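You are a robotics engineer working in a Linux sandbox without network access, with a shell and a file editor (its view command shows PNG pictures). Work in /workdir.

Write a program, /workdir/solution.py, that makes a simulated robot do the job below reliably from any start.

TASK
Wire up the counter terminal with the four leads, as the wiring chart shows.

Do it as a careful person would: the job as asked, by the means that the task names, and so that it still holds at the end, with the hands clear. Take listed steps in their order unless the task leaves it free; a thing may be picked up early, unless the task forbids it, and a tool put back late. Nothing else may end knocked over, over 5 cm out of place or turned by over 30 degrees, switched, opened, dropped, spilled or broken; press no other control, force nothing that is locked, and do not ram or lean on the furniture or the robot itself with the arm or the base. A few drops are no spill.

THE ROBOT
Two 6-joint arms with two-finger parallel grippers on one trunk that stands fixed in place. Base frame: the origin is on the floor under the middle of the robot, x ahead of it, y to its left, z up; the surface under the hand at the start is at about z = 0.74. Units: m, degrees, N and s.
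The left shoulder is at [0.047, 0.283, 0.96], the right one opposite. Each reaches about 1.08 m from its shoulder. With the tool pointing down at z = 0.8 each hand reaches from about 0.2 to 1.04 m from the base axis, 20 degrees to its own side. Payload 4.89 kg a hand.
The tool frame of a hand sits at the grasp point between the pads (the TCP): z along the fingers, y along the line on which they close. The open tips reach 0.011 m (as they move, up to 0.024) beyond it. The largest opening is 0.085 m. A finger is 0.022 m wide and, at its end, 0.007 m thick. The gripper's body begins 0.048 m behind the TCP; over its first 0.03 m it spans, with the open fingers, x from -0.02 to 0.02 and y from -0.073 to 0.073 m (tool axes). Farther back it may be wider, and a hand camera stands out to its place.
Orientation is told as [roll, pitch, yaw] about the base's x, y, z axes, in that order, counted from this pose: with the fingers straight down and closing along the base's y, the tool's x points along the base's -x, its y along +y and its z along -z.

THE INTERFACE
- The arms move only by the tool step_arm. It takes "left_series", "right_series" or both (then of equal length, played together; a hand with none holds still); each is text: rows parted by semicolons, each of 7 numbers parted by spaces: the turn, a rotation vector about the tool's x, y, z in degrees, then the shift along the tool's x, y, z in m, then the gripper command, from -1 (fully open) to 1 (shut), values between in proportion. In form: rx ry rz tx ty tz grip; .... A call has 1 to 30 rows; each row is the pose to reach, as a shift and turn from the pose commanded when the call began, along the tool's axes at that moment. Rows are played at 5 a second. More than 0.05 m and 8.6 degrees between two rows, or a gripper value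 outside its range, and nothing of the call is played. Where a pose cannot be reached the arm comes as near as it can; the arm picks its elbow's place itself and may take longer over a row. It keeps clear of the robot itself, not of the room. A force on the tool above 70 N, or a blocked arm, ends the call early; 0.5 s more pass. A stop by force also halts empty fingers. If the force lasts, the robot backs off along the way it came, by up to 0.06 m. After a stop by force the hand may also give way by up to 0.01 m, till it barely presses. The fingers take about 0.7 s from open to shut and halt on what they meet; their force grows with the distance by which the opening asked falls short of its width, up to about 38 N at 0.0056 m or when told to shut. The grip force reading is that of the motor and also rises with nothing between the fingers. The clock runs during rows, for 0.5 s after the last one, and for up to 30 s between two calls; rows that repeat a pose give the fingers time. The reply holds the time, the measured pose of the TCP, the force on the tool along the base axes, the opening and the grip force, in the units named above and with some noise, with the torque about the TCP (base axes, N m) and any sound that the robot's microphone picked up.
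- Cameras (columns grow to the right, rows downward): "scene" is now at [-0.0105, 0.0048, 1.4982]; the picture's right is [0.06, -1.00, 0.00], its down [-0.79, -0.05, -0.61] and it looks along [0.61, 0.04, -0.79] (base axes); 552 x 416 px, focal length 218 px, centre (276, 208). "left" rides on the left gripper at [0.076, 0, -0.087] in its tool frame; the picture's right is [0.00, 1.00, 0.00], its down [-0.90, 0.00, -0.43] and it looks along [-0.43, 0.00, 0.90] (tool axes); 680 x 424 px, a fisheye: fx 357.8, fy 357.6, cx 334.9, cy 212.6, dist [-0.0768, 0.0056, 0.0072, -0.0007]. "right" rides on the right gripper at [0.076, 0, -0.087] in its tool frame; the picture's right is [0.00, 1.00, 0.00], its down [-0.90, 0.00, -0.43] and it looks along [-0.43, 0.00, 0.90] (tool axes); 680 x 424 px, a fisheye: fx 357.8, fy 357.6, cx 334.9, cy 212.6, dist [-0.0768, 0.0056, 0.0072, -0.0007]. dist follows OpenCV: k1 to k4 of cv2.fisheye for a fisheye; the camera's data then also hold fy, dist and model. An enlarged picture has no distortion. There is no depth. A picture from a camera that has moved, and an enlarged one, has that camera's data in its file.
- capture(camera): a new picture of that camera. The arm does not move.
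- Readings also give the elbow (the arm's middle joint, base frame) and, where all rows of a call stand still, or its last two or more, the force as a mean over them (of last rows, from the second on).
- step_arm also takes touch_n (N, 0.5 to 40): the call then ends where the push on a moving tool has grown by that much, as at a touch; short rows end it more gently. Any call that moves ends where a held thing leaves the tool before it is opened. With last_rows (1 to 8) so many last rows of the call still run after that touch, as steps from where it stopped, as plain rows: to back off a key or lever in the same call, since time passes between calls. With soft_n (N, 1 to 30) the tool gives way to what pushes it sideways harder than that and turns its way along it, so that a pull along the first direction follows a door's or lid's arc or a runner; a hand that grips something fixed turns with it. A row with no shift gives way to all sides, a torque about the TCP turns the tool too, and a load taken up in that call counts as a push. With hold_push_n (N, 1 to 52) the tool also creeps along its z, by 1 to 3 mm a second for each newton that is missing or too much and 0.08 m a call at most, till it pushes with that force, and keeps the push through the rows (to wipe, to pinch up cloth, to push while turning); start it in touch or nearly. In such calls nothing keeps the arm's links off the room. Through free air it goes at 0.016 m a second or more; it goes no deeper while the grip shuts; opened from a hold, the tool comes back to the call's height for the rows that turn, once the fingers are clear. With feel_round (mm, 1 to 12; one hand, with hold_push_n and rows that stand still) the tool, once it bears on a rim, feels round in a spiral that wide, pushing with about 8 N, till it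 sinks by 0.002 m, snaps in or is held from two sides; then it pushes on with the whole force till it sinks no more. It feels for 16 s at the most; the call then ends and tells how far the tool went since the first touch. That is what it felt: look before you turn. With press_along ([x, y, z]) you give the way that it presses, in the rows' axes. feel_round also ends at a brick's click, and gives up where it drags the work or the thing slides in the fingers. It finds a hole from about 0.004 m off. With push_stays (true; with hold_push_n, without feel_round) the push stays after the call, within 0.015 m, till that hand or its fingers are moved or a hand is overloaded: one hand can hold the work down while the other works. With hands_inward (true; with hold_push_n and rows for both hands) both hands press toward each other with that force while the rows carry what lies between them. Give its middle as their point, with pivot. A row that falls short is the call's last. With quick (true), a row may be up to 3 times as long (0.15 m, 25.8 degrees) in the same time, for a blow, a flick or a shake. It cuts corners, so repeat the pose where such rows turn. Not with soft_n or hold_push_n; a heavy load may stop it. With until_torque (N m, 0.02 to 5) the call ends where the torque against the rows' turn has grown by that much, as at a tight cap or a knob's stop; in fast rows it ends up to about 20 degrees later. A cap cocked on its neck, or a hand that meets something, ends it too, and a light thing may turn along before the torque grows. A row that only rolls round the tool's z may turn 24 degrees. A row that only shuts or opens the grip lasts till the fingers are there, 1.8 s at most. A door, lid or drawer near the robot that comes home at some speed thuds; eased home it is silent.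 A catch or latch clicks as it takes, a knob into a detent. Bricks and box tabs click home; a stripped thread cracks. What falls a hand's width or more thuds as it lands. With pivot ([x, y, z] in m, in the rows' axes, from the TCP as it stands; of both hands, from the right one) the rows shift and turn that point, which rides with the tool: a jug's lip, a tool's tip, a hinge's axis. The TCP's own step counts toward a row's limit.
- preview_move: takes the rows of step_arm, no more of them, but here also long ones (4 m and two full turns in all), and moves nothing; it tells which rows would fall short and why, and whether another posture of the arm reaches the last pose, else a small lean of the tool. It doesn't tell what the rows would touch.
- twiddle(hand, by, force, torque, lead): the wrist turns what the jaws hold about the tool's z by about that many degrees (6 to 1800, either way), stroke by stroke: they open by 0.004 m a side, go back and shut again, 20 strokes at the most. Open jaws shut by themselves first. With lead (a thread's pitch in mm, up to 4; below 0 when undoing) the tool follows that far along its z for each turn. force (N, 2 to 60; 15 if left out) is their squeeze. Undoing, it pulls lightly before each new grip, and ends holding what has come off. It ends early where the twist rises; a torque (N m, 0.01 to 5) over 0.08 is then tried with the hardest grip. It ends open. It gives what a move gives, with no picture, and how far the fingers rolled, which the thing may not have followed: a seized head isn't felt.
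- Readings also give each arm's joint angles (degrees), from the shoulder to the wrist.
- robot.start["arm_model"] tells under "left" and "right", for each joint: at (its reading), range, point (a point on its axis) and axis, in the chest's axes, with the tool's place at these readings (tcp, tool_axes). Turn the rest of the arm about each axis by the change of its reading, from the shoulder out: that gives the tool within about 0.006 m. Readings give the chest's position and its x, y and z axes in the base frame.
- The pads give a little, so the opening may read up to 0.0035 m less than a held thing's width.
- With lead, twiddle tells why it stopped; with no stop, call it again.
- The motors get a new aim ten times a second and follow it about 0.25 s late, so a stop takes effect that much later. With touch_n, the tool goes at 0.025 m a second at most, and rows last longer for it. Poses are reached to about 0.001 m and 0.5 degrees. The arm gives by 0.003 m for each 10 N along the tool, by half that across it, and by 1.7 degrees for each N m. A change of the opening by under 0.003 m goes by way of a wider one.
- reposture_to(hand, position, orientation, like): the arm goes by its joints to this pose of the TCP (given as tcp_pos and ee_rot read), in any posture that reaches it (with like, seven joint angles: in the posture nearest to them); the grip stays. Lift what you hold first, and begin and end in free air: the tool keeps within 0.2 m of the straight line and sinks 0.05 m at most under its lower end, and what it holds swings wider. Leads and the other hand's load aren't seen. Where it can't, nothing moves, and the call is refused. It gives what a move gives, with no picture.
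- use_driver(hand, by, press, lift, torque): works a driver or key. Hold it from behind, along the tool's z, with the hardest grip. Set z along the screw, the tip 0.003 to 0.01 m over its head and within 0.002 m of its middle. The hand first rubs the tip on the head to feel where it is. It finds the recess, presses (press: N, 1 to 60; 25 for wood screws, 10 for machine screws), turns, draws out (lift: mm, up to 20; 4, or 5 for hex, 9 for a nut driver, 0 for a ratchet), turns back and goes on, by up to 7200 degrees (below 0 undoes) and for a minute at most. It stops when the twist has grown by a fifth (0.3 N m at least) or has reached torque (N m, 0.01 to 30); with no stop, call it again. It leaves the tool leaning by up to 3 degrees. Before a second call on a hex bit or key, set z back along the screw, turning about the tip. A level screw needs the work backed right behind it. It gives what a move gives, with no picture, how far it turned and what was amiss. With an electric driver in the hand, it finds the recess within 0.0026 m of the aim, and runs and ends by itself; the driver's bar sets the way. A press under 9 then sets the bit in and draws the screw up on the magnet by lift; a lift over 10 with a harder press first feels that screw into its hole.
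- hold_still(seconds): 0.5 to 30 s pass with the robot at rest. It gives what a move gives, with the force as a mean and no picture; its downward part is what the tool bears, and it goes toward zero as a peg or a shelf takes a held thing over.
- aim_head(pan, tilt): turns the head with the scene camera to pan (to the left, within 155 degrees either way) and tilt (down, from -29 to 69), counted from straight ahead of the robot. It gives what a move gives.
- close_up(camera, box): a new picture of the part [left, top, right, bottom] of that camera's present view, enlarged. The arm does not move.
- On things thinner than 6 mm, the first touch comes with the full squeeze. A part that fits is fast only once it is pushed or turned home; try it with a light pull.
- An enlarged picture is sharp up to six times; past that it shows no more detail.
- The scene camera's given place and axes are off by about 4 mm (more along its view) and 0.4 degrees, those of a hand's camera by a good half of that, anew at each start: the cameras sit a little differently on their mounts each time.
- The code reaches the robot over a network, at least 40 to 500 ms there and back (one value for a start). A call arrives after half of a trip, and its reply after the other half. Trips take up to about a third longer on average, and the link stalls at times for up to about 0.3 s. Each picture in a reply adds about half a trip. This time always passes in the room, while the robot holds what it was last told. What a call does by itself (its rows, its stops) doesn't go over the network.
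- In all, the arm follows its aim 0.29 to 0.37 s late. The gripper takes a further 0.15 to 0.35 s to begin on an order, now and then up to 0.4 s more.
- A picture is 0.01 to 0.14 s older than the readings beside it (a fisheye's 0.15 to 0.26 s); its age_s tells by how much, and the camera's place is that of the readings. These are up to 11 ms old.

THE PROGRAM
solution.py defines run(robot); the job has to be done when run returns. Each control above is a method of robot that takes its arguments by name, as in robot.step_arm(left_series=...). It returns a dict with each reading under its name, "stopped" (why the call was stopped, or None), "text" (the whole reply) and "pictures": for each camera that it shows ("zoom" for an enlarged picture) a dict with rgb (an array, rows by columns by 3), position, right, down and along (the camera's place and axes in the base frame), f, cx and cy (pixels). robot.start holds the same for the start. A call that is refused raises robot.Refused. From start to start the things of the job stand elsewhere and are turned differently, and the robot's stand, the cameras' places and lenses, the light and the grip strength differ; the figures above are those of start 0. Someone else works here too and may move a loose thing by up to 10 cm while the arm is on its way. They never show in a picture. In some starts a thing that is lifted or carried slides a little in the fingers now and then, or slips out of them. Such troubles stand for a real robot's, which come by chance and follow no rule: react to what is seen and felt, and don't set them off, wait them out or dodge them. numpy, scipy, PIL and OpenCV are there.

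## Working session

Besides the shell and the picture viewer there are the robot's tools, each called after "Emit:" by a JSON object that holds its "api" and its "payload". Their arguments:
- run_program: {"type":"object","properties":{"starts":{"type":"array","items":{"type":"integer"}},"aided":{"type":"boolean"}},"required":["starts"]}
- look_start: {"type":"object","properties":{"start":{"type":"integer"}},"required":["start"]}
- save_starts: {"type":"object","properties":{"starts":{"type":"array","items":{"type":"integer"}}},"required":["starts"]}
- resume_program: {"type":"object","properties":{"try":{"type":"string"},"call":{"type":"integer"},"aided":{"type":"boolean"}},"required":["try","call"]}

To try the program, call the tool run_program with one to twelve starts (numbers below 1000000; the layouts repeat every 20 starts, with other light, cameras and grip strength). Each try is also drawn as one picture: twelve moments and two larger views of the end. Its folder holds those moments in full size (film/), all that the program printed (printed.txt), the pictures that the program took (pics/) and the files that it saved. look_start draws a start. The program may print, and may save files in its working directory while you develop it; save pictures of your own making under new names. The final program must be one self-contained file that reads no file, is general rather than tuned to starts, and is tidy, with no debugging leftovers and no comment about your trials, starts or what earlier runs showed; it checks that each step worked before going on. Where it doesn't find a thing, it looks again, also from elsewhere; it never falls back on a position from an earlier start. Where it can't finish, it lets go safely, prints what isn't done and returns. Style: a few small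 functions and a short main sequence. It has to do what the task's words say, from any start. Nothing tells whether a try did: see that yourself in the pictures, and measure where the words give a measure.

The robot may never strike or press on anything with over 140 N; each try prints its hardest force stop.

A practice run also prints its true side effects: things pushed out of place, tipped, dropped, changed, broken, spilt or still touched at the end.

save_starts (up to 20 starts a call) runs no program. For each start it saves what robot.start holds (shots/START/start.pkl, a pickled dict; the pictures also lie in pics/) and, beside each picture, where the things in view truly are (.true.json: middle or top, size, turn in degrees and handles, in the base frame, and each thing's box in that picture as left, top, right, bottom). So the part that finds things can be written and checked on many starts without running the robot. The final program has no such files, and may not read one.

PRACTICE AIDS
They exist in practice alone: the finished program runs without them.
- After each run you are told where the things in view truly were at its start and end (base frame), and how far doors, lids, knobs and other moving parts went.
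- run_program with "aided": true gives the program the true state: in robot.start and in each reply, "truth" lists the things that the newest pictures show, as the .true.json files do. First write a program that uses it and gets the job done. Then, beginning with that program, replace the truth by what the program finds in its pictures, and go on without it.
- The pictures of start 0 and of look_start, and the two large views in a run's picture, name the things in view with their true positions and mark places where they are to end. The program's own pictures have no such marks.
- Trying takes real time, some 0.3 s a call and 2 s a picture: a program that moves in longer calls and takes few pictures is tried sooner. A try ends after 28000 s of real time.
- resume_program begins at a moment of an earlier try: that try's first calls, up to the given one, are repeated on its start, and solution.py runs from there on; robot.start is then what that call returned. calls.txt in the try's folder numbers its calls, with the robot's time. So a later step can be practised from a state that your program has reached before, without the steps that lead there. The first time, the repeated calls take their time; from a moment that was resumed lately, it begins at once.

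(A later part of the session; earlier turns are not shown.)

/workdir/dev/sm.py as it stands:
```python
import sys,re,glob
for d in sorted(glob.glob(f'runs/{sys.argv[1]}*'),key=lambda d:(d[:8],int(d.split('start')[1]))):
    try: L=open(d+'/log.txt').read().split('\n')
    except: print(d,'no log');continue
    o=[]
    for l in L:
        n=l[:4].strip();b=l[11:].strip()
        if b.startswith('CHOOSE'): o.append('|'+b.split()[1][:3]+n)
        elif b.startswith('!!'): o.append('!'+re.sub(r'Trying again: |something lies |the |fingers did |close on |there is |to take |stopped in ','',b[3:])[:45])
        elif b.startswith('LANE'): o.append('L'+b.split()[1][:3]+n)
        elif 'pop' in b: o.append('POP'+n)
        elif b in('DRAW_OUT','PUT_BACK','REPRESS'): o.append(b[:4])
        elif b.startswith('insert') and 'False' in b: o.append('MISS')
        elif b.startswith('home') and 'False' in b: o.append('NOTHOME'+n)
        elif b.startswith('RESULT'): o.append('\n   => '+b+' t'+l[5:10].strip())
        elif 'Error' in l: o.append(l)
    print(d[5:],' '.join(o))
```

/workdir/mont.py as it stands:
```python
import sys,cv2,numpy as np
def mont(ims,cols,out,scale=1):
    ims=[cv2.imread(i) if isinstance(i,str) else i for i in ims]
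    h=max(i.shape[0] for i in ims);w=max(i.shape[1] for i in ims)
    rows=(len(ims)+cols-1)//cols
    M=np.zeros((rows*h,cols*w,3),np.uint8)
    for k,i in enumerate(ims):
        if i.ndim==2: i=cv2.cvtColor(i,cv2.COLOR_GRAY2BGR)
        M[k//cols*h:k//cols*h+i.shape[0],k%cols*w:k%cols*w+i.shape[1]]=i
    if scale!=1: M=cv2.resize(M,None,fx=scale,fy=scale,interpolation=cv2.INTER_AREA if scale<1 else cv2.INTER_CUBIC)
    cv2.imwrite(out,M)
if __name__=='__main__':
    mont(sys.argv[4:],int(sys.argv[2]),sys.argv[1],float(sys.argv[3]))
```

```bash
cd /workdir && python3 dev/sm.py 013 | head -150; cat dev/harness.py; cat dev/lg.sh
```

```text
013_start0 Lbla32 Lblu45 !no room blue lead. Lblu47 !no room blue lead. Lblu49 !no room blue lead. Lblu51 !no room blue lead. Lblu53 !no room blue lead. Lblu55 !no room blue lead. Lblu57 !no room blue lead. Lblu59 !no room blue lead. Lblu61 !no room blue lead. Lwhi64 Lwhi78 Lred92 Lred106 Lred119 |blu137 DRAW !no room blue lead. |blu141 DRAW !no room blue lead. |blu145 DRAW !no room blue lead. |blu149 DRAW !no room blue lead. |blu153 DRAW !no room blue lead. |blu157 DRAW !no room blue lead. |bla161 |bla189 |blu216 DRAW !no room blue lead. |blu220 DRAW !no room blue lead. |blu224 DRAW !no room blue lead. |blu228 DRAW !no room blue lead. |blu232 DRAW !no room blue lead. |blu236 DRAW !no room blue lead. |red241 |red270 |whi294 |whi320 NOTHOME347 NOTHOME349 NOTHOME367 NOTHOME369 NOTHOME387 NOTHOME389 !Not done: blue lead is not in router LAN. !Not done: blue lead is not in terminal NET. 
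   => RESULT 6 real 659 cpu 72 t841
013_start2 Lbla32 Lbla46 Lbla61 Lbla74 Lblu88 Lwhi104 Lwhi120 |blu137 |blu165 |bla193 |bla221 |red247 |red272 |whi296 |whi326 
   => RESULT 8 real 669 cpu 50 t734
013_start6 Lbla32 Lbla48 Lwhi65 Lwhi80 Lwhi94 |blu112 |blu140 |bla166 |bla194 |red221 |red250 |whi277 MISS MISS PUT_ |whi318 |whi348 
   => RESULT 8 real 694 cpu 50 t784
013_start9 Lbla32 Lbla48 Lblu61 Lblu75 Lwhi92 Lwhi108 Lred121 Lred137 Lred152 |blu171 |blu197 |bla223 |bla253 |red283 |red310 |whi337 MISS |whi377 MISS 
   => RESULT 8 real 708 cpu 54 t824
013_start10 Lbla32 Lbla46 Lblu61 !no room blue lead. Lblu63 !no room blue lead. Lblu65 !no room blue lead. Lblu67 !no room blue lead. Lblu69 !no room blue lead. Lblu71 !no room blue lead. Lblu73 !no room blue lead. Lblu75 !no room blue lead. Lwhi78 Lwhi94 |blu111 DRAW !no room blue lead. |blu115 DRAW !no room blue lead. |blu119 DRAW !no room blue lead. |blu123 DRAW !no room blue lead. |blu127 DRAW !no room blue lead. |blu131 DRAW !no room blue lead. |bla135 |bla161 |blu190 DRAW !no room blue lead. |blu194 DRAW !no room blue lead. |blu198 DRAW !no room blue lead. |blu202 DRAW !no room blue lead. |blu206 DRAW !no room blue lead. |blu210 DRAW !no room blue lead. |red216 |red243 |whi269 |whi297 NOTHOME326 NOTHOME328 NOTHOME347 NOTHOME349 NOTHOME368 NOTHOME370 !Not done: blue lead is not in router LAN. !Not done: blue lead is not in terminal NET. 
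   => RESULT 6 real 651 cpu 69 t728
013_start11 Lbla32 Lbla50 Lbla65 Lwhi82 Lwhi95 Lred109 Lred125 |blu144 MISS |blu183 |bla207 |bla236 |red262 |red287 |whi312 MISS |whi345 REPR 
   => RESULT 8 real 784 cpu 51 t941
013_start15 Lbla33 Lbla48 Lwhi66 Lwhi81 Lwhi96 Lred110 Lred124 |blu141 |blu170 |bla196 |bla221 |red251 |red277 |whi304 |whi333 
   => RESULT 8 real 685 cpu 50 t776
013_start16 Lbla32 Lbla45 Lred63 Lred80 |blu97 |blu124 |bla148 |bla175 |whi202 DRAW |whi221 |whi248 |red272 |red302 
   => RESULT 8 real 603 cpu 48 t682
013_start17 Lbla32 Lbla47 Lwhi64 Lwhi77 |blu93 MISS |blu127 |bla153 |bla180 |red210 |red236 |whi261 MISS MISS PUT_ |whi299 |whi325 MISS 
   => RESULT 8 real 746 cpu 50 t830


# ======================================================= debug harness (not part of the program)
import pickle as _pk, time as _time, traceback as _tb
np.set_printoptions(precision=1, suppress=True, linewidth=200)
_LOG = open('log.txt', 'w'); _V = []; _S = {'t': 0, 'n': 0, 'truth': [], 'frame': np.eye(4), 'tag': ''}
def _f(p):
    p = np.array(p, float); p[:3] *= 1000
    return '[' + ' '.join('%.1f' % v for v in p) + ']'
def _log(*a):
    _LOG.write('%4d %5.0f ' % (_S['n'], _S['t']) + ' '.join(str(x) for x in a) + '\n'); _LOG.flush()
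_print = print
def print(*a):
    _log('!!', *a)
class _Spy:
    def __init__(s, r): s._r = r; s.start = r.start; s.Refused = r.Refused
    def __getattr__(s, k):
        def call(**kw):
            r = getattr(s._r, k)(**kw); _S['n'] += 1; _S['t'] = r.get('time_s', _S['t'])
            if k in ('close_up', 'capture'): _S['truth'] = r.get('truth') or []
            if k == 'step_arm':
                ex = [l[:90] for l in r['text'].split('\n') if not l.startswith(('left', 'right', 'chest', 'head', 'time'))]
                side = 'left' if 'left_series' in kw else 'right'
                F = r[side + '_contact_force']
                if ex or np.linalg.norm(F) > 4:
                    _log('   .', [e.replace('the force on the tool changed by as much as was asked', 'touch').split(';')[0] for e in ex], F, _f(apply(_S['frame'], r[side + '_tcp_pos'])), r[side + '_width'])
            if k == 'preview_move' and 'fall short' in r['text']: _log('   preview', r['text'][:150])
            return r
        return call
def _true(colour):
    out = []
    for t in _S['truth']:
        if colour in t['name'] and 'plug' in t['name']:
            M = matrix(pose(*t['centre'], pitch=90 - t['tilt'], heading=t['yaw'] + 90)) @ matrix(pose(x=0.027 - t['size'][2] / 2))
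            out.append((_S['frame'] @ M, t['foot_top_z'][1] - t['foot_top_z'][0]))
    return out
def _wrap(owner, name, after=None, before=None):
    fn = getattr(owner, name) if owner else globals()[name]
    def w(*a, **k):
        old = _S['tag']
        if name not in ('look', 'fit_plug'): _S['tag'] = name
        if before: before(*a, **k)
        try: r = fn(*a, **k)
        finally: _S['tag'] = old
        if after: after(r, *a, **k)
        return r
    if owner: setattr(owner, name, w)
    else: globals()[name] = w
def _look(v, arm, *a):
    v.id = len(_V); _S['arm'] = arm
    _V.append(dict(tag=_S['tag'], call=_S['n'], png=cv2.imencode('.png', v.rgb)[1], f=v.focal, c=v.centre, hand=v.hand, lens=v.lens, truth=_S['truth'], frame=_S['frame'], width=arm.width, side=arm.side, fits=[]))
def _survey(r, arms):
    _S['frame'] = arms[0].frame
    _log('row', _f(pose_of(np.linalg.inv(arms[0].frame))), [_f(np.r_[apply(a.mount, CAMERA) - CAMERA, pose_of(a.mount)[3:] * 10]) for a in arms])
def _note(tag, r, plug, views):
    T = _true(plug.colour); s = ''; tp = None
    if tag == 'measure_held': T = [(np.linalg.inv(_S['arm'].hand) @ M, h) for M, h in T]
    if T:
        M, h = min(T, key=lambda t: np.linalg.norm(t[0][:3, 3] - r.pose[:3])); tp = pose_of(M); e = r.pose - tp; e[3:] = wrap(e[3:])
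        s = 'err ' + _f(e) + ' h%.0f' % (h * 1000)
        if tag == 'measure_held': s += ' prior ' + _f((plug.pose - tp)[:4])
    _V[-1]['fits'].append(dict(views=views, plug=tuple(plug), out=tuple(r), true=tp))
    _log('  fit', tag, views, plug.colour, _f(r.pose), 'moved', _f((r.pose - plug.pose)[:4]), 'sc %.2f' % r.score, s)
def _fit(r, views, plug, spread):
    if _S['tag'] in ('inspect', 'seated'): _note(_S['tag'], r, plug, [v.id for v in views])
_wrap(Arm, 'look', _look); _wrap(None, 'survey', _survey); _wrap(None, 'fit_plug', _fit); _wrap(None, 'inspect')
_wrap(None, 'locate', lambda r, views, plug: _note('locate', r, plug, [v.id for v in views]))
_wrap(Fitter, 'measure_held', lambda r, s, held: _note('measure_held', r, held, [len(_V) - 1]))
_wrap(None, 'first_in_reach', lambda r, arm, g: _log('  grasp', len(g), r and (_f(r.pose), round(float(r.opening), 3), round(float(r.cost), 1))))
_wrap(Fitter, 'search', lambda r, *a: _log('search', len(_V) - 1, [(p.colour[:3], _f(p.pose[[0, 1, 2, 5]]), round(float(p.score), 2)) for p in r[0]]))
_wrap(Fitter, 'choose', lambda r, *a: _log('CHOOSE', r[0].colour, _f(r[0].pose), r[1], a[0].failures))
_wrap(Fitter, 'next_to_lay_out', lambda r, *a: r and (_V[-1].update(path=r[1]), _log('LANE', r[0], r[2])))
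_wrap(Fitter, 'insert', lambda r, s, held, name: _log('  insert', name, r, _f(s.arm.error(offer(held, name, -SHAPES[held.colour].tip)))))
_wrap(Fitter, 'seated', lambda r, s, name: _log('  home', name, r is not None))
_wrap(Arm, 'grip', lambda r, s, o: o == 0 and _log('  shut', s.width, _f(pose_of(s.hand))))
_wrap(Fitter, 'drag', lambda r, s, *a: _log('  dragged', a))
_wrap(Fitter, 'press', before=lambda s, **k: k or _log('  REPRESS'))
for _n in ('draw_out', 'put_back'):
    _wrap(Fitter, _n, before=lambda *a, _n=_n, **k: _log('  ' + _n.upper()))
_run = run
def run(robot):
    spy = _Spy(robot); t = _time.time(); c = _time.process_time()
    try: _run(spy)
    except Exception: _log(_tb.format_exc()); _print('CRASH', _tb.format_exc()[-400:])
    spy.capture(camera='scene')
    ok = sum(any(np.linalg.norm(M[:3, 3] - seat(n)[:3]) < 0.003 for M, h in _true(col)) for col in CHART for n in CHART[col])
    _log('RESULT', ok if _S['truth'] else '?', 'real %.0f cpu %.0f' % (_time.time() - t, _time.process_time() - c))
    _pk.dump(_V, open('views.pkl', 'wb'))
#!/bin/bash
# lg.sh run from to
awk -v a=$2 -v b=$3 '$1>=a && $1<=b' runs/$1/log.txt | sed -E "s/moved \[[^]]*\] //; s/the (left|right) tool went since the first touch/went/; s/stopped in row ([0-9]+) \((left|right) hand\)/stop\1/; s/it sank and bears again, or is held from two sides/sank/; s/\.0([] ])/\1/g; s/ +/ /g; s/'//g" | cut -c1-${4:-170}
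```

```bash
cd /workdir && sed -n 357,716p core.py
```

```text
def adjust(row, sightings):
    """The row's pose and the cameras' offsets that best explain each hand's sightings."""
    def unpack(values):
        mounts = [matrix(placed(CAMERA, CAMERA + offset[:3] / 1000, *offset[3:] / 10))
                  for offset in values[4:].reshape(-1, 6)]
        return row + pose(*values[:3] / 1000, heading=values[3] / 10), mounts

    def misfit(values):
        moved, mounts = unpack(values)
        frame = matrix(moved)
        errors = [(view.project(apply(frame, place), mount) - pixel) / 0.5
                  for mount, seen in zip(mounts, sightings) for view, place, pixel in seen]
        return np.concatenate(errors + [values[:4] / 20, values[4:] / 2])

    start = np.zeros(4 + 6 * len(sightings))
    return unpack(least_squares(misfit, start, loss="soft_l1", f_scale=2).x)


def survey(arms):
    """Find the row, calibrate both cameras on it and put both arms into its frame."""
    for arm in arms:
        arm.park()
    for x, y in ((0.42, 0.0), (0.54, 0.0), (0.42, 0.2), (0.42, -0.2), (0.3, 0.0)):
        row = find_row(arms[0].look_from([x, y, 0.98], [x + 0.35, y, 0.78], 33, pitch=-38))
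        if row is not None:
            break
    else:
        raise Trouble("the row of sockets was not found")
    sightings = [[] for _ in arms]
    for arm, seen in zip(arms, sightings):
        for y, distance, height, pitch, roll, heading in (
                (0.02, 0.24, 0.17, -42, 0, 0), (0.0, 0.15, 0.16, -27, 0, 0),
                (0.02, 0.25, 0.17, -42, 0, -40), (0.04, 0.22, 0.17, -35, 0, 35),
                (0.04, 0.22, 0.21, -25, -25, 0), (0.28, 0.24, 0.17, -42, 0, 0)):
            target = np.array([0, y * arm.sign, SOCKET_Z])
            eye = np.r_[target[:2] - distance * direction(heading * arm.sign), height]
            hand = placed(CAMERA, eye, pitch, roll * arm.sign, heading * arm.sign)
            arm.travel(pose_of(matrix(row) @ matrix(hand)))
            seen += sight_sockets(arm.look(apply(matrix(row), target), 27), row)
            row, mounts = adjust(row, sightings)
        arm.park()
    if min(map(len, sightings)) < 10:
        raise Trouble("too few sockets were seen")
    for arm, mount in zip(arms, mounts):
        arm.frame, arm.mount = np.linalg.inv(matrix(row)), mount
        arm.aim = pose_of(arm.frame @ matrix(arm.aim))


# ---------------------------------------------------------------- leads on the table

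def without_cables(layer):
    disc = cv2.getStructuringElement(cv2.MORPH_ELLIPSE, (9, 9))
    return cv2.morphologyEx(cv2.medianBlur(np.float32(layer), 5), cv2.MORPH_OPEN, disc)


class Plan:
    """The table from above, a millimetre a cell, with how much each cell has each lead's colour."""

    def __init__(self, view, middle, half, level=0.01):
        xs = np.arange(middle[0] - half[0], min(middle[0] + half[0], -0.002), 0.001)
        ys = np.arange(middle[1] - half[1], middle[1] + half[1], 0.001)
        self.points = grid(xs, ys, [level])
        self.seen = view.shows(self.points)
        tone = tones(view.sample(self.points), 0.6)
        tone[~self.seen] = np.median(tone[self.seen], 0)
        table = ndimage.median_filter(tone[::4, ::4], (19, 19, 1), mode="reflect")
        tone -= cv2.resize(table, tone.shape[1::-1])
        light, red, blue = np.moveaxis(tone, -1, 0) * self.seen
        grey = ramp(blue, 0.55, 0.35) * ramp(red, 0.2, 0.08)
        self.colour = {
            "red": ramp(red, 0.15, 0.45),
            "blue": ramp(blue, 0.35, 0.7),
            "black": ramp(light, -0.25, -0.45) * grey,
            "white": ramp(blue, 0.04, 0.12) * ramp(light, -0.12, 0.05) * grey,
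        }
        self.clutter = np.maximum.reduce(list(self.colour.values()))
        self.bulky = without_cables(self.clutter)

    def at(self, layer, points):
        cells = (np.asarray(points)[..., :2] - self.points[0, 0, :2]) * 1000
        return ndimage.map_coordinates(layer, np.moveaxis(cells, -1, 0), order=1)

    def plugs(self, colour):
        """Whatever looks like a plug of this colour, the likeliest first."""
        shape = SHAPES[colour]
        x, y = np.mgrid[-40:41, -40:41] / 1000
        layer, headings, scores = self.colour[colour], np.arange(-180, 180, 10), []
        for cos, sin in direction(headings):
            along, across = x * cos + y * sin, np.abs(y * cos - x * sin)
            beside = across - shape.width / 2
            parts = ((0.7, (np.abs(along) < 0.014) & (beside < -0.0015) & (across > 0.0025)),
                     (0.3, (np.abs(along + 0.026) < 0.01) & (across < 0.0016)),
                     (-0.7, (np.abs(along) < 0.014) & (np.abs(beside - 0.005) < 0.002)),
                     (-0.3, (np.abs(along + 0.024) < 0.005) & (np.abs(across - 0.008) < 0.002)),
                     (-0.15, (np.abs(along - 0.026) < 0.008) & (across < 0.004)))
            kernel = sum(weight * part / part.sum() for weight, part in parts)
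            scores.append(cv2.filter2D(layer, -1, kernel, borderType=cv2.BORDER_CONSTANT))
        scores = np.array(scores) * ramp(without_cables(layer), 0.1, 0.4)
        best, heading, found = np.max(scores, 0), headings[np.argmax(scores, 0)], []
        while best.max() > 0.55:
            cell = np.unravel_index(best.argmax(), best.shape)
            place = pose(*self.points[cell][:2], shape.height / 2, heading=heading[cell])
            found.append(Plug(colour, place, best[cell]))
            local = np.abs(apply(np.linalg.inv(matrix(place)), self.points))
            best[(local[..., 0] < BODY + BOOT) & (local[..., 1] < 0.011)] = 0
        return found

    def trace(self, plug, length):
        """Points of the lead, 5 mm apart, from the plug's middle on."""
        heading, step = np.array([plug.pose[5] + 180]), 0.005
        paths = (plug.pose[:2] + np.arange(6)[:, None] * step * direction(heading))[None]
        score, bends = np.zeros(1), np.arange(-24, 25, 4)
        while paths.shape[1] < length / step:
            onward = heading[:, None] + bends
            ends = paths[:, -1:] + step * direction(onward)
            total = score[:, None] + self.at(self.colour[plug.colour], ends) - (bends / 40) ** 2
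            kept = np.unravel_index(np.argsort(-total, None)[:1000], total.shape)
            paths = np.concatenate([paths[kept[0]], ends[kept][:, None]], 1)
            heading, score = onward[kept], total[kept]
        return paths[0]

    def halves(self, plugs):
        """The two halves of the lead that has these plugs, the one nearer the devices first."""
        paths = [self.trace(plug, 0.2) for plug in plugs]
        if len(plugs) == 1:
            paths.append(self.trace(plugs[0], CABLE_LENGTH + BODY + 2 * BOOT)[:-41:-1])
        return sorted(paths, key=lambda path: -path[:, 0].mean())

    def room(self, points):
        """How far these points are from any lead, or from what was not seen."""
        free = np.pad((self.seen & (self.clutter < 0.5))[1:-1, 1:-1], 1)
        return self.at(ndimage.distance_transform_edt(free), points) / 1000


def box_outline(middle, size, rounding, eye):
    """Points on the outline of a rounded box as it is seen from `eye`, and their normals."""
    ray = unit(middle - eye)
    across = unit(np.cross(ray, [1, 0, 0]))
    picture = np.array([across, np.cross(ray, across)])
    corners = middle + np.array(list(product((-1, 1), repeat=3))) * (size / 2 - rounding)
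    ring = (rounding - 0.0002) * direction(np.arange(0, 360, 15)) @ picture
    cloud = (corners[:, None] + ring).reshape(-1, 3)
    hull = ConvexHull((cloud - eye) @ picture.T / ((cloud - eye) @ ray)[:, None]).vertices
    loop = cloud[np.r_[hull, hull[0]]]
    way = np.r_[0, np.cumsum(np.linalg.norm(np.diff(loop @ picture.T, axis=0), axis=1))]
    points = np.stack([np.interp(np.arange(0, way[-1], 0.0008), way, axis) for axis in loop.T], 1)
    return points, unit(np.cross(np.gradient(points, axis=0), ray))


def plug_edges(shape, eye):
    """Points on the edges that a plug shows to `eye`, and their normals, in its own frame."""
    along, side = np.array([1, 0, 0]), unit(np.cross([1, 0, 0], eye))
    body = np.array([BODY, shape.width, shape.height])
    tip = np.array([shape.tip - 0.0007, shape.tip_width, shape.tip_height])
    core = body / 2 - shape.rounding
    parts = [box_outline(0 * along, body, shape.rounding, eye),
             box_outline((BODY + tip[0]) / 2 * along, tip, shape.rounding - 0.0018, eye)]
    share = np.linspace(0.1, 0.95, 10)[:, None]
    for normal in (side, -side):
        boot = (0.0039 - 0.0012 * share) * normal - (BODY / 2 + share * BOOT) * along
        parts.append((boot, np.broadcast_to(normal, boot.shape)))
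    if eye[0] < -abs(eye[2]):
        ridge = np.linspace([-1, -1, 1], [-1, 1, 1], 14) * core + [-0.0015, 0, 0.0015]
        parts.append((ridge, np.broadcast_to(along, ridge.shape)))
    points, normals = map(np.vstack, zip(*parts))
    sight = points + 0.0007 * normals + np.arange(1, 40)[:, None, None] / 1000 * unit(eye - points)
    in_body = np.linalg.norm(np.maximum(np.abs(sight) - core, 0), axis=-1) < shape.rounding
    in_boot = ((np.abs(sight[..., 0] + (BODY + BOOT) / 2) < BOOT / 2)
               & (np.linalg.norm(sight[..., 1:], axis=-1) < 0.003))
    visible = ~(in_body | in_boot).any(0)
    return points[visible], normals[visible]


def edge_scorer(views, plug):
    """A function that tells which share of the plug's edges, in poses near its own, is seen."""
    frame, models = matrix(plug.pose), []
    for view in views:
        points, normals = plug_edges(SHAPES[plug.colour], apply(np.linalg.inv(frame), view.eye))
        inner, outer = view.project(apply(frame, [points, points + 0.001 * normals]))
        models.append((view, points, direction(2 * bearing((outer - inner).T))))

    def score(poses, blur):
        frames, seen = matrix(poses), []
        for view, points, angles in models:
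            pixels = blur * view.focal / np.linalg.norm(view.eye - plug.pose[:3])
            edges = cv2.GaussianBlur(view.edges, (0, 0), pixels) * max(1, float(pixels) / 2.5)
            places = points @ frames[:, :3, :3].swapaxes(1, 2) + frames[:, None, :3, 3]
            seen.append((view.sample(places, edges) * angles).sum(-1).clip(0, 1))
        return np.hstack(seen).mean(1)

    return score


def fit_plug(views, plug, spread):
    """Move the plug by about `spread` until its edges lie on those in these pictures."""
    random, score = np.random.default_rng(0), edge_scorer(views, plug)
    steps = np.vstack([np.zeros(6), random.normal(size=(3000, 6))])
    for blur in np.geomspace(0.001, 0.0002, 8):
        merit = score(plug.pose + steps * spread, blur) - 0.003 * (steps ** 2).sum(1)
        elite = steps[np.argsort(-merit)[:40]]
        steps = np.vstack([elite[:5], random.multivariate_normal(
            elite[:10].mean(0), 1.5 * np.cov(elite.T), 600)])
    plug = plug._replace(pose=plug.pose + steps[0] * spread)
    return plug._replace(score=edge_scorer(views, plug)([plug.pose], 0.0002)[0])


def inspect(arm, plug):
    """Look at a plug from above. Returns it as it lies now, the plan around it and the picture."""
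    eye = [min(plug.pose[0] - 0.01, -0.08), plug.pose[1], 0.23]
    view = arm.look_from(eye, plug.pose[:3], 21, pitch=8 - bearing([eye[2], plug.pose[0] - eye[0]]))
    plan = Plan(view, plug.pose, (0.1, 0.1))
    for found in plan.plugs(plug.colour):
        if np.linalg.norm(found.pose[:2] - plug.pose[:2]) < 0.02:
            return fit_plug([view], found, pose(0.002, 0.002, 0.001, heading=6)), plan, view
    raise Trouble(f"the {plug.colour} plug is no longer where it was")


def locate(views, plug):
    """The plug's whole pose from two pictures; its cable may hold it tilted or on its side."""
    spread = pose(0.0015, 0.0015, 0.002, 5, 8, 2)
    best = fit_plug(views, plug, spread / 2)
    guesses = [pose(z=0.002, roll=roll) for roll in (-60, -30, 30, 60, 90)]
    guesses += [pose(z=z, pitch=pitch) for z, pitch in ((0.003, 0), (0.003, 12), (0.006, 25))]
    for guess in guesses:
        other = fit_plug(views, plug._replace(pose=plug.pose + guess), spread)
        if other.score > best.score + 0.02:
            best = fit_plug(views, other, spread / 2)
    if best.score < 0.4:
        raise Trouble(f"the {plug.colour} plug does not lie as it did")
    period = 90 if plug.colour == "black" else 180
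    best.pose[4] = (best.pose[4] + period / 2) % period - period / 2
    return best


def is_on_side(plug):
    return abs(plug.pose[4]) > 60


# ---------------------------------------------------------------- room for the hand

def hand_points(opening):
    """Points on the outside of the gripper and its camera."""
    inner = opening / 2
    reach = FINGERTIP - 0.013 * (opening / OPEN) ** 2.7
    finger = np.array([[0.011, inner, -reach], [0.011, inner + 0.007, -reach],
                       [0.011, inner + 0.013, 0.006 - reach], [0.011, inner + 0.014, 0.012],
                       [0.02, inner + 0.015, 0.015], [0.014, inner + 0.034, 0.022],
                       [0.014, 0.064 + opening / 10, 0.072], [0.027, 0.036, 0.102],
                       [0.027, 0.036, 0.16], [0.04, 0.04, 0.3]])
    line = np.vstack([np.linspace(start, end, 6) for start, end in zip(finger, finger[1:])])
    sides = [line * [x, y, 1] for x, y in product((-1, 0, 1), (-1, 1))]
    fittings = grid([-0.098, -0.08, -0.063, 0.035, 0.055], [-0.021, 0, 0.021], [0.084, 0.116])
    return np.vstack(sides + [fittings.reshape(-1, 3)])


def is_clear(hand, opening, filled):
    """Whether a hand in this pose keeps off the devices and the plugs that are in."""
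    x, y, z = apply(matrix(hand), hand_points(opening)).T
    hit = (x > -0.003) & (z < np.where(np.abs(y) < 0.28, 0.082, 0.092)) | (x > 0.015) & (z < 0.2)
    for name in filled:
        hit |= (x > -0.06) & (np.abs(y - SOCKETS[name].y) < 0.014) & (z < SOCKET_Z + 0.012)
    return not hit.any()


def lowered(point, opening, floor, pitch, roll, heading):
    """The hand's pose that has the point between its pads and the fingertips `floor` high."""
    turn = matrix(pose(0, 0, 0, pitch, roll, heading))
    height = floor - apply(turn, hand_points(opening))[:, 2].min()
    return placed([0, 0, (point[2] - height) / turn[2, 2]], point, pitch, roll, heading)


def finger_ways(point, heading, inner, opening):
    """Points of the table that each of the two fingers covers as it closes."""
    patch = grid(np.linspace(-0.013, 0.013, 14), np.arange(inner, opening / 2 + 0.009, 0.001), [0])
    frame = matrix(pose(*point[:2], heading=heading))
    return apply(frame, [patch.reshape(-1, 3) * [1, side, 1] for side in (-1, 1)])


def plug_grasps(plug, plan, filled):
    """The ways to take a plug by its body, the best first."""
    (width, height), roll, grasps = SHAPES[plug.colour][:2], plug.pose[4], []
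    if is_on_side(plug):
        width, height, roll = height, width, roll - 90 * np.sign(roll)
    point = apply(matrix(plug.pose), [-0.002, 0, 0])
    ground = max(point[2] - height / 2 - 0.002, 0)
    width += height * np.sin(np.radians(abs(roll)))
    roll = np.sign(roll) * np.clip(abs(roll) - 20, 0, 25)  # the closing fingers do the rest
    for skew in (0, -12, 12, -24, 24):
        opening = width / np.cos(np.radians(skew)) + PAD * np.tan(np.radians(abs(skew))) + 0.008
        heading = wrap(plug.pose[5] + skew)
        ways = finger_ways(point, heading, opening / 2 - 0.0005, opening)
        if plan.at(plan.bulky, ways).mean(1).max() > 0.12:
            continue
        crowded = plan.at(plan.clutter, ways).mean(1) > 0.06
        floor = max(ground + 0.0012, (CABLE + 0.0007) * crowded.any())
        for lean in (LEAN, LEAN - 10, LEAN + 8):
            hand = lowered(point, opening, floor, plug.pose[3] + lean, roll, heading)
            if is_clear(hand, opening, filled):
                cost = abs(skew) / 12 + abs(lean - LEAN) / 8 + 2 * crowded.sum()
                grasps.append(Grasp(hand, opening, cost))
    return sorted(grasps, key=lambda grasp: grasp.cost)


def cable_grasps(path, liked, plan, colour, filled):
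    """The ways to pinch a cable at about its point number `liked`, the best first."""
    grasps = []
    for index in range(9, len(path) - 2):
        if plan.at(plan.colour[colour], path[index - 2:index + 3]).min() < 0.3:
            continue
        point = np.r_[path[index], CABLE / 2]
        for skew, back in product((0, -20, 20), (0, 180)):
            heading = wrap(bearing(path[index - 2] - path[index + 2]) + skew + back)
            opening = 0.018 + PAD * np.tan(np.radians(abs(skew)))
            ways = finger_ways(point, heading, 0.002, opening).reshape(-1, 3)[:, :2]
            own = np.linalg.norm(ways[:, None] - path[index - 6:index + 7], axis=-1).min(1)
            crowding = plan.at(plan.clutter, ways[own > 0.006]).mean()
            for pitch in (0, -12):
                hand = lowered(point, opening, 0.0, pitch, 0, heading)
                if abs(heading) < 140 and is_clear(hand, opening, filled):
                    cost = abs(index - liked) / 6 + (abs(skew) - pitch) / 20 + 100 * crowding
                    grasps.append(Grasp(hand, opening, cost + abs(heading) / 180 + back / 360))
    return sorted(grasps, key=lambda grasp: grasp.cost)


def first_in_reach(arm, grasps):
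    for grasp in grasps[:12]:
        for turn in (0, -360 * np.sign(grasp.pose[5])):
            hand = grasp.pose + pose(heading=turn)
            if abs(hand[5]) < 215 and arm.reaches(hand + pose(z=0.12), hand):
                return grasp._replace(pose=hand)
    return None


# ---------------------------------------------------------------- wiring

def seat(name):
    """The pose of a plug that is home in this socket."""
    return pose(-BODY / 2, SOCKETS[name].y, SOCKET_Z)


def offer(held, name, gap):
    """The hand's pose that has the held plug's tip `gap` before the socket."""
    plug = seat(name) - pose(x=SHAPES[held.colour].tip + gap)
    return pose_of(matrix(plug) @ np.linalg.inv(matrix(held.pose)))


class Fitter:
    """Plugs in the two leads on one arm's side."""

    def __init__(self, arm, filled):
        self.arm = arm
        self.filled = filled  # the sockets that have their plug, shared by both sides
        self.colours = LEADS_OF_HAND[arm.side]
        self.failures = dict.fromkeys(self.colours, 0)

    def open_sockets(self, colour):
        return [name for name in CHART[colour] if name not in self.filled]

    def loose_plugs(self, view, plan, colour):
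        """The plugs of this colour in the plan that are not in a socket."""
```

```bash
cd /workdir && dev/lg.sh 013_start0 28 50; dev/lg.sh 013_start0 135 142;  dev/lg.sh 013_start10 28 64; cat dev/vw.py
```

```text
 30 69 row [729.9 -0.2 740.4 0 0 0.1] [[-3.2 -1.2 4.1 -1.4 -1.1 -2.4], [-3.7 -0.7 5.3 -0.9 -0.4 -0.8]]
 32 73 search 13 [(blu, [-17 114 7 -110], 0.97), (blu, [-60 135 7 -110], 0.95), (bla, [-254 107 6.5 -60], 0.95), (bla, [-297 85 6.5 -60], 0.88)]
 32 73 LANE black -0.315
 33 73 grasp 348 ([-275.9 146.3 23.8 0 0 -64], 0.018, 0.5)
 36 85 . [stop13: touch] [0.7, -0.1, 2.5] [-275.5 146.3 23.8] 0.0179
 37 87 shut 0.0036 [-275.5 146.3 23.8 -0.2 -0.1 -64.1]
 42 96 dragged ([np.float64(-0.03911628853210947), np.float64(0.0)], np.float64(-25.9999999999998))
 45 102 search 14 [(blu, [-16 115 7 -110], 0.98), (blu, [-59 136 7 -110], 0.95), (bla, [-312 99 6.5 -90], 0.97), (bla, [-337 83 6.5 -80], 0.88)]
 45 102 LANE blue -0.16
 45 102 grasp 0 None
 45 102 !! Trying again: there is no room to take the blue lead.
 47 106 search 15 [(blu, [-16 115 7 -110], 0.98), (blu, [-59 136 7 -110], 0.95), (bla, [-312 99 6.5 -90], 0.97), (bla, [-336 80 6.5 -80], 0.88)]
 47 106 LANE blue -0.16
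 47 106 grasp 0 None
 47 106 !! Trying again: there is no room to take the blue lead.
 49 109 search 16 [(blu, [-16 115 7 -110], 0.98), (blu, [-59 136 7 -110], 0.95), (bla, [-312 99 6.5 -90], 0.97), (bla, [-336 80 6.5 -80], 0.88)]
 49 109 LANE blue -0.16
 49 109 grasp 0 None
 49 109 !! Trying again: there is no room to take the blue lead.
 137 304 search 29 [(blu, [-16 116 7 -110], 0.98), (blu, [-60 135 7 -110], 0.95), (bla, [-312 99 6.5 -90], 0.98), (bla, [-336 80 6.5 -80], 0.88)]
 137 304 CHOOSE blue [-16 116 7 0 0 -110] router LAN {blue: 0, black: 0}
 139 308 fit inspect [30] blue [-17.5 115.7 6.2 0 0 -114.8] sc 0.85 err [1 -0 -0.4 0 0 1.3] h14
 139 308 grasp 0 None
 139 308 DRAW_OUT
 139 308 grasp 0 None
 139 308 !! Trying again: there is no room to take the blue lead.
 141 311 search 31 [(blu, [-16 115 7 -110], 0.98), (blu, [-59 135 7 -110], 0.95), (bla, [-312 99 6.5 -90], 0.98), (bla, [-336 80 6.5 -80], 0.9)]
 141 311 CHOOSE blue [-16 115 7 0 0 -110] router LAN {blue: 1, black: 0}
 30 63 row [829.6 -100.1 739.8 0 0 0] [[-1 0.5 1.9 1 -0.7 -1.6], [-1.2 -1.2 -1.8 0.6 2.6 -0.5]]
 32 67 search 13 [(blu, [-59 116 7 -110], 0.99), (blu, [-14 98 7 -110], 0.93), (bla, [-233 39 6.5 -80], 0.96), (bla, [-281 32 6.5 -80], 0.94)]
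 32 67 LANE black -0.37
 33 67 grasp 348 ([-294.9 110.8 23.8 0 0 -80], 0.018, 0.5)
 37 79 . [stop13: touch] [-0.9, -0.5, 0.7] [-295.4 110.6 24.4] 0.0175
 38 81 shut 0.0038 [-295.5 110.6 24.5 0 0 -80]
 43 89 dragged ([np.float64(-0.07510814578664582), np.float64(0.03921537975902328)], np.float64(-9.999999999999957))
 46 95 search 14 [(blu, [-59 116 7 -110], 0.99), (blu, [-11 98 7 -100], 0.92), (bla, [-233 39 6.5 -80], 0.96), (bla, [-370 71 6.5 -90], 0.85)]
 46 95 LANE black -0.315
 47 95 grasp 348 ([-247.2 117.7 23.8 0 0 -77], 0.018, 0.4)
 52 108 . [stop13: touch] [0.0, -0.6, 0.9] [-246.3 117.4 24.3] 0.0179
 53 110 shut 0.004 [-246.3 117.4 24.3 0 0 -77]
 58 118 dragged ([np.float64(-0.06776677719698215), np.float64(0.03228793989270434)], np.float64(-13.000304710232257))
 61 124 search 15 [(blu, [-59 115 7 -110], 0.99), (blu, [-11 98 7 -100], 0.93), (bla, [-320 71 6.5 -100], 0.97), (bla, [-370 69 6.5 -100], 0.93)]
 61 124 LANE blue -0.16
 61 124 grasp 0 None
 61 124 !! Trying again: there is no room to take the blue lead.
 63 128 search 16 [(blu, [-59 116 7 -110], 0.99), (blu, [-11 98 7 -100], 0.93), (bla, [-320 72 6.5 -100], 0.98), (bla, [-370 70 6.5 -100], 0.93)]
 63 128 LANE blue -0.16
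 63 128 grasp 0 None
 63 128 !! Trying again: there is no room to take the blue lead.
import sys; sys.path.insert(0,'.')
from core import *
import core,pickle
from mont import mont
np.set_printoptions(precision=1,suppress=True,linewidth=200)
def load(run): return pickle.load(open(f'runs/{run}/views.pkl','rb'))
def mkview(d,held=None):
    v=View(dict(rgb=cv2.imdecode(d['png'],1),f=d['f'],cx=d['c'][0]+0.5,cy=d['c'][1]+0.5),np.eye(4) if (d['tag']=='measure_held' if held is None else held) else d['hand'],d['lens'])
    return v
def draw(im,v,plug,col):
    M=matrix(plug.pose)
    p,n=plug_edges(SHAPES[plug.colour],apply(np.linalg.inv(M),v.eye))[:2]
    for u in v.project(apply(M,p)): cv2.circle(im,(int(u[0]*16),int(u[1]*16)),24,col,-1,cv2.LINE_AA,4)
def pic(V,i,fits=True):
    d=V[i];v=mkview(d);im=np.ascontiguousarray(v.rgb[...,::-1])
    for f in d['fits'][-1:]:
        if not fits: break
        o=Plug(*f['out']);draw(im,v,o,(0,255,255))
        if f['true'] is not None: draw(im,v,o._replace(pose=f['true']),(0,255,0))
    if 'path' in d and fits:
        for u in v.project(np.c_[d['path'],np.full(len(d['path']),0.006)])[::2]: cv2.circle(im,(int(u[0]),int(u[1])),1,(0,255,255),-1)
    cv2.putText(im,f"{i} {d['tag']} c{d['call']}",(5,25),0,0.9,(255,0,255),2)
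    return im
if __name__=='__main__':
    ims=[]
    for a in sys.argv[3:]:
        if '_' in a: V=load(a)
        else: ims.append(pic(V,int(a.rstrip('n')),not a.endswith('n')))
    mont(ims,int(sys.argv[1]),'v/a.png',float(sys.argv[2]))
```

```bash
cd /workdir && python3 dev/vw.py 2 1 013_start0 14 30 013_start10 15 13
```

```text
(no output)
```

View /workdir/v/a.png

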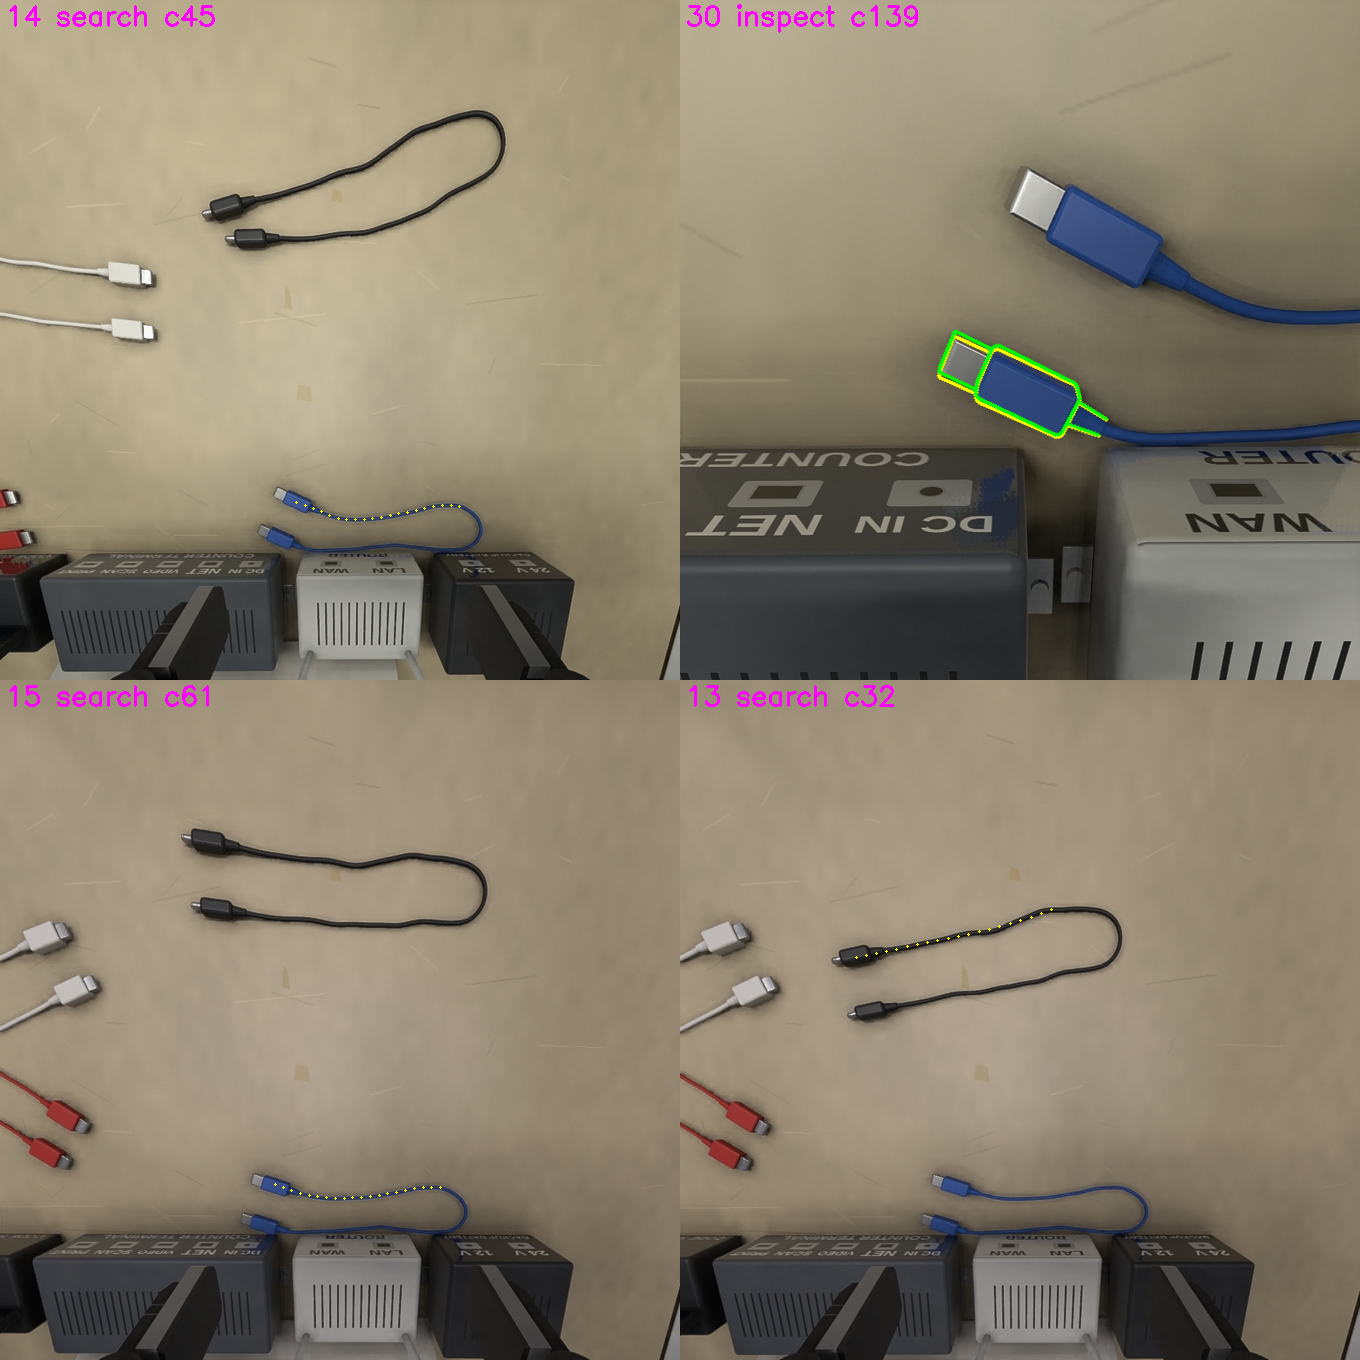

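```bash
cd /workdir && for r in 0 2 6 9 10 11 15 16 17; do echo "== $r"; grep -E "measure_held|insert" runs/013_start$r/log.txt | sed -E 's/moved \[[^]]*\] //; s/fit measure_held//; s/ +/ /g; s/\.0([] ])/\1/g' | awk '/insert/{sub(/^ *[0-9]+ [0-9]+ insert [a-z]+ [A-Z0-9 ]+ /,""); print prev " => " $0; next}{prev=$0}' | cut -c1-165 | grep -E "white|False"; done
```

```text
== 0
 309 643 [76] white [1.5 -1.2 -22.7 16.6 0 0] sc 0.65 err [-1 -1.5 2.6 1.7 -0.1 -0.6] h16 prior [-0.9 -0.3 1.8 5] => True [0.2 -0.5 3.3 4.5 -0.6 0]
 334 692 [81] white [1.6 -1 -21.9 20.6 -0 0] sc 0.64 err [-0.7 -1.3 1.9 1.5 -0.3 -0.8] h13 prior [-0.5 -0.3 0.4 1.1] => True [0.1 -0.1 2.9 4 -1.2 0.2]
== 2
 312 605 [55] white [-0.4 0.7 -25.7 32.7 -0 0] sc 0.67 err [-1.9 0.7 -2.2 13 0 -0.2] h12 prior [0.7 0 -1.2 0.1] => True [3.3 -0.2 2.5 4.4 0.3 -0.1]
 343 672 [60] white [-1.9 0.8 -24 31.7 -0 0] sc 0.66 err [-2.5 1.4 -0.9 11.9 0 -0.2] h12 prior [0.5 0.6 -0.8 0.2] => True [1 0 -2.9 4.5 -0.1 0.3]
== 6
 293 551 [53] white [4.7 -1 -30.5 31 -0 -0] sc 0.68 err [2.4 -0.6 -7.3 12.2 -0.1 0.1] h13 prior [0.3 0.4 0 1.1] => False [-23.5 4.6 7 0.1 -1.3 0.1]
 301 581 [54] white [-0.1 -0.1 -25.6 37.1 -0 0] sc 0.55 err [-2.3 -0.6 -3.5 17.6 -0.1 0.3] h23 prior [2.5 -1.4 -8.3 11.4] => False [-30.6 2 6.9 -0.3 -1 -0.2]
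 336 662 [58] white [0.3 -0.3 -26.9 33.7 0 0] sc 0.66 err [-0.9 -0.8 -2.6 14.3 0.2 -0.2] h13 prior [0.6 -0.5 -0.4 0.7] => True [2.6 -0.3 -3.9 5.6 0.2 0.1]
 364 725 [63] white [-0.4 -0.2 -21.5 20.4 0 0] sc 0.68 err [-1.7 -0.2 2.4 1.4 -0.1 -0.7] h12 prior [0.1 -0 -0.5 1.2] => True [0.1 0.3 3 4.5 -0.3 -0.1]
== 9
 354 650 [57] white [4.9 -0.5 -31.3 32.5 0 0] sc 0.68 err [1.7 -0.7 -6.8 11.8 -0.2 -0.8] h12 prior [-0.7 -0.2 0.3 -0.8] => False [-24 6.2 1.7 0 -0.6 0.1]
 364 681 [58] white [5.7 -0.2 -25.9 22.9 0 0] sc 0.59 err [2.5 -0.6 -1.4 2.5 0.4 -0.2] h23 prior [1.7 -0.9 -6.9 12.1] => True [4.9 -0.2 0.2 3.5 0.4 -0.2]
 393 730 [63] white [5.9 -0.4 -31.3 32.7 0 0] sc 0.65 err [2.7 0.1 -7.8 13.3 -0.3 -0.7] h13 prior [-0.2 0.4 0.1 0.6] => False [-22.2 7.2 1.5 -0.2 -1.6 0.1]
 401 759 [64] white [4 -0.2 -27.8 29.5 0 0] sc 0.65 err [1.4 -0.3 -4.4 10.1 -0 -0.2] h24 prior [3.3 -0.4 -7.9 13.3] => True [4.5 0.1 -4.4 3.7 -0.1 -0.1]
== 10
 284 528 [73] white [0.2 -0.4 -24.9 32.8 0 0] sc 0.66 err [-0.8 -0.3 -2.6 12.6 -0.1 -1] h12 prior [-0.1 0.2 -0.6 -0.2] => True [1.9 -0.3 -3.8 3.9 -0.4 -0.2]
 312 579 [78] white [-0.3 -0.5 -24.7 33.2 0 0] sc 0.68 err [-1.1 -0.7 -2.3 13 -0.1 -0.8] h12 prior [0.6 -0.2 -0.9 -0.3] => True [1.5 -0.4 -3.4 4.4 -0.4 0.3]
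== 11
 159 373 [25] blue [5.2 -0.3 -25.3 14 0 0] sc 0.78 err [2.6 -0.3 -2.7 -4.8 0.2 0.4] h15 prior [0.1 0 0.9 0.9] => False [-23.5 -1 2.8 5.3 0.3 0]
 326 743 [56] white [2.3 -0.5 -28.3 33.2 0 0] sc 0.68 err [1 -0.4 -4.9 14 -0.6 -0.8] h13 prior [0.3 0.1 0.4 1] => False [-27.8 5.1 7.6 -0.3 -1.2 0]
 333 772 [57] white [1.2 -0.3 -25.1 31.9 0 0] sc 0.59 err [-0.2 -0.3 -2.1 12.2 -0.1 0] h24 prior [0.8 -0.6 -5.3 13.5] => True [1.6 0.1 -3.2 3.7 -0.2 0.3]
 360 833 [62] white [1.6 -0.2 -27.7 34.1 -0 0] sc 0.68 err [0.7 -0.8 -2.9 14.3 -0.2 -0.1] h12 prior [0.9 -0.6 0.2 0.1] => True [4.3 0.4 -2.8 7.2 -0.4 0.1]
== 15
 321 650 [55] white [0.2 -0.6 -20.5 20.1 -0 0] sc 0.70 err [-0.7 -0.8 2 0.2 -0.2 -0.1] h12 prior [0.6 -0.3 -0.2 0.3] => True [0.8 -0.1 3.6 4.7 -0.6 0.1]
 349 704 [60] white [0.2 -0.1 -25 32 -0 0] sc 0.66 err [-1.4 -0.1 -2.6 12.2 0.1 0.1] h12 prior [0.5 0.1 -0.6 0.5] => True [2.4 0.4 -4.6 4.4 -0.4 -0.1]
== 16
 236 465 [44] white [-1.7 0.4 -25 32.5 0 0] sc 0.66 err [-2.3 0.4 -1.4 12.9 -0.2 -0.7] h13 prior [0.7 -0.1 -0.5 0.7] => True [1.5 0.2 -3.8 5.2 -0.3 0]
 261 518 [49] white [2.4 0.6 -27.6 31.9 -0 0] sc 0.65 err [0.7 0.1 -5.8 13 0 0] h13 prior [0.6 -0.5 -0.5 1.2] => True [4.1 0.5 -6.6 3 -0.9 -0.1]
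== 17
 106 239 [22] blue [3.4 -0.6 -23.7 14.4 0 0] sc 0.74 err [2.5 -0.5 -1.5 -4.9 0 0] h15 prior [1.4 0.1 -0.2 0.7] => False [-22.2 -0.3 2.3 3.9 0 0.3]
 276 571 [53] white [5.4 -0.8 -31.2 32.8 0 0] sc 0.70 err [2.8 -0.5 -8 13 0.2 0.2] h12 prior [0.1 0.4 0.4 -0] => False [-25.2 1.1 4.7 0.1 -3.5 0.1]
 285 603 [54] white [3.6 -0.9 -27.5 30.9 0 0] sc 0.60 err [1 -0.3 -3.8 11.6 -0.1 0.3] h24 prior [2.8 -0.3 -7.6 13.5] => False [-28.2 3.4 -1.8 0 -2.1 -0.1]
 313 677 [58] white [0.7 -0.9 -21.3 22 -0 0] sc 0.67 err [-0.7 -0.6 3.1 1.6 -0.2 -0.5] h12 prior [-0.2 0.3 1 -0.1] => True [-0 0.7 4.1 6.2 -2.7 0.5]
 339 732 [63] white [7.1 -0.8 -34 32.4 -0 -0] sc 0.65 err [4.8 -0.8 -10.1 12.4 0.1 -0.1] h12 prior [-0 0 0.5 -0.1] => False [-21.7 1.7 8 0 -1.4 -0.2]
 347 763 [64] white [4.3 -0.7 -28.3 29.8 -0 -0] sc 0.62 err [1.6 -0.2 -5 10 -0.2 0] h23 prior [4.5 -0.3 -10.7 12.6] => True [4.8 -0.1 -3.8 4.6 -0.1 0.1]
```

```bash
cd /workdir && python3 dev/vw.py 3 0.7 013_start9 57 57n 013_start17 22 22n 013_start15 55 55n; for r in 0 2 6 9 10 11 15 16 17; do grep -E "measure_held" runs/013_start$r/log.txt | grep -v white | sed -E 's/.*\] (black|blue|red) .* sc/\1/; s/ +/ /g; s/\.0([] ])/\1/g; s/ h[0-9]+//'; done | sort | awk '{print}' | cut -c1-90 | awk 'NR%2==0'
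```

```text
black 0.72 err [-0.4 -0.2 1.3 0.5 0.1 0.2] prior [0.6 -0.2 0.8 -1.1]
black 0.72 err [2.4 -1.5 0 30.4 -18 -119.8] prior [1.2 -0.7 1.7 28.7]
black 0.73 err [0.2 -0.6 0.5 -0.1 -0.1 -0.2] prior [-0.6 0.1 2.4 -0.9]
black 0.73 err [0.8 0.4 0.2 -1.4 0.1 0.7] prior [-0.3 0.4 1.2 -2.7]
black 0.74 err [-0.6 0.5 0.9 -0.6 0.3 0.8] prior [-0.5 -0.5 0.8 -1]
black 0.74 err [0.7 -0.3 -0.5 -0.9 0.1 0.1] prior [0.4 -0.1 -0.3 -1]
black 0.75 err [0.1 -0.1 0.6 0.1 -0.1 0] prior [-0 0.4 1 2.2]
black 0.75 err [0.6 -0.5 1.1 0.1 -0.1 0] prior [1 -0.4 1.3 2.9]
black 0.76 err [0.2 -0.3 0.8 -0.4 0.1 -0.2] prior [0.8 0.2 1.3 -1]
blue 0.75 err [2.4 -0.8 -0.8 -3.5 0 0.2] prior [3.3 -0.6 -1.7 -4.8]
blue 0.77 err [1.7 0.8 -1.1 -3.5 -0.1 -0.1] prior [0.5 0.3 -0.3 1.4]
blue 0.78 err [-0.1 -0.1 0.1 0.6 0.2 0.8] prior [-0.1 0.1 -0.5 0.2]
blue 0.78 err [2.6 -0.3 -2.7 -4.8 0.2 0.4] prior [0.1 0 0.9 0.9]
blue 0.79 err [0.1 0.6 -0.7 -2.7 -0.2 0.2] prior [-0.5 -0.1 0.1 0.9]
blue 0.80 err [-0 0.2 0.7 1 0 0.1] prior [-0.1 0.3 -0.5 1.5]
blue 0.81 err [-0.5 -0.1 1.7 0.8 -0.1 0] prior [0.6 0.1 1 1.1]
blue 0.81 err [2.2 -0.7 -0.8 -1.3 0.1 0] prior [2.9 -0.5 -2.3 -4.8]
red 0.79 err [-0.1 0.3 1.3 0.3 0 0.1] prior [-0.6 0.5 0 -0.9]
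red 0.79 err [-0.3 -0.3 0.9 0 0.3 -0.3] prior [0.3 0 -1.2 -1.1]
red 0.79 err [-0.7 0.1 1.3 1 -0.1 0.1] prior [0.2 0.6 -0.6 -0.1]
red 0.79 err [-1.4 -0.4 1.7 0.3 -0.1 -0.7] prior [-0.6 0.2 -0.1 -1]
red 0.80 err [-0.4 -1 1.5 1.2 -0.1 0.1] prior [-1.1 -0.3 1.2 2.1]
red 0.80 err [0.1 -0.2 0.4 0.3 0.2 -0.2] prior [0.2 0.1 0.2 -0.2]
red 0.81 err [-0.5 -0.1 -2.7 14.3 -0 -0.1] prior [0.1 0.4 0.9 0.9]
red 0.82 err [-0.2 1.3 -0 -1.9 0.1 -0.1] prior [0.4 0.3 -0.7 -0.7]
red 0.83 err [-0.5 0.8 0.7 0.7 0.1 0.2] prior [0.6 0 -1.3 -0.1]
```

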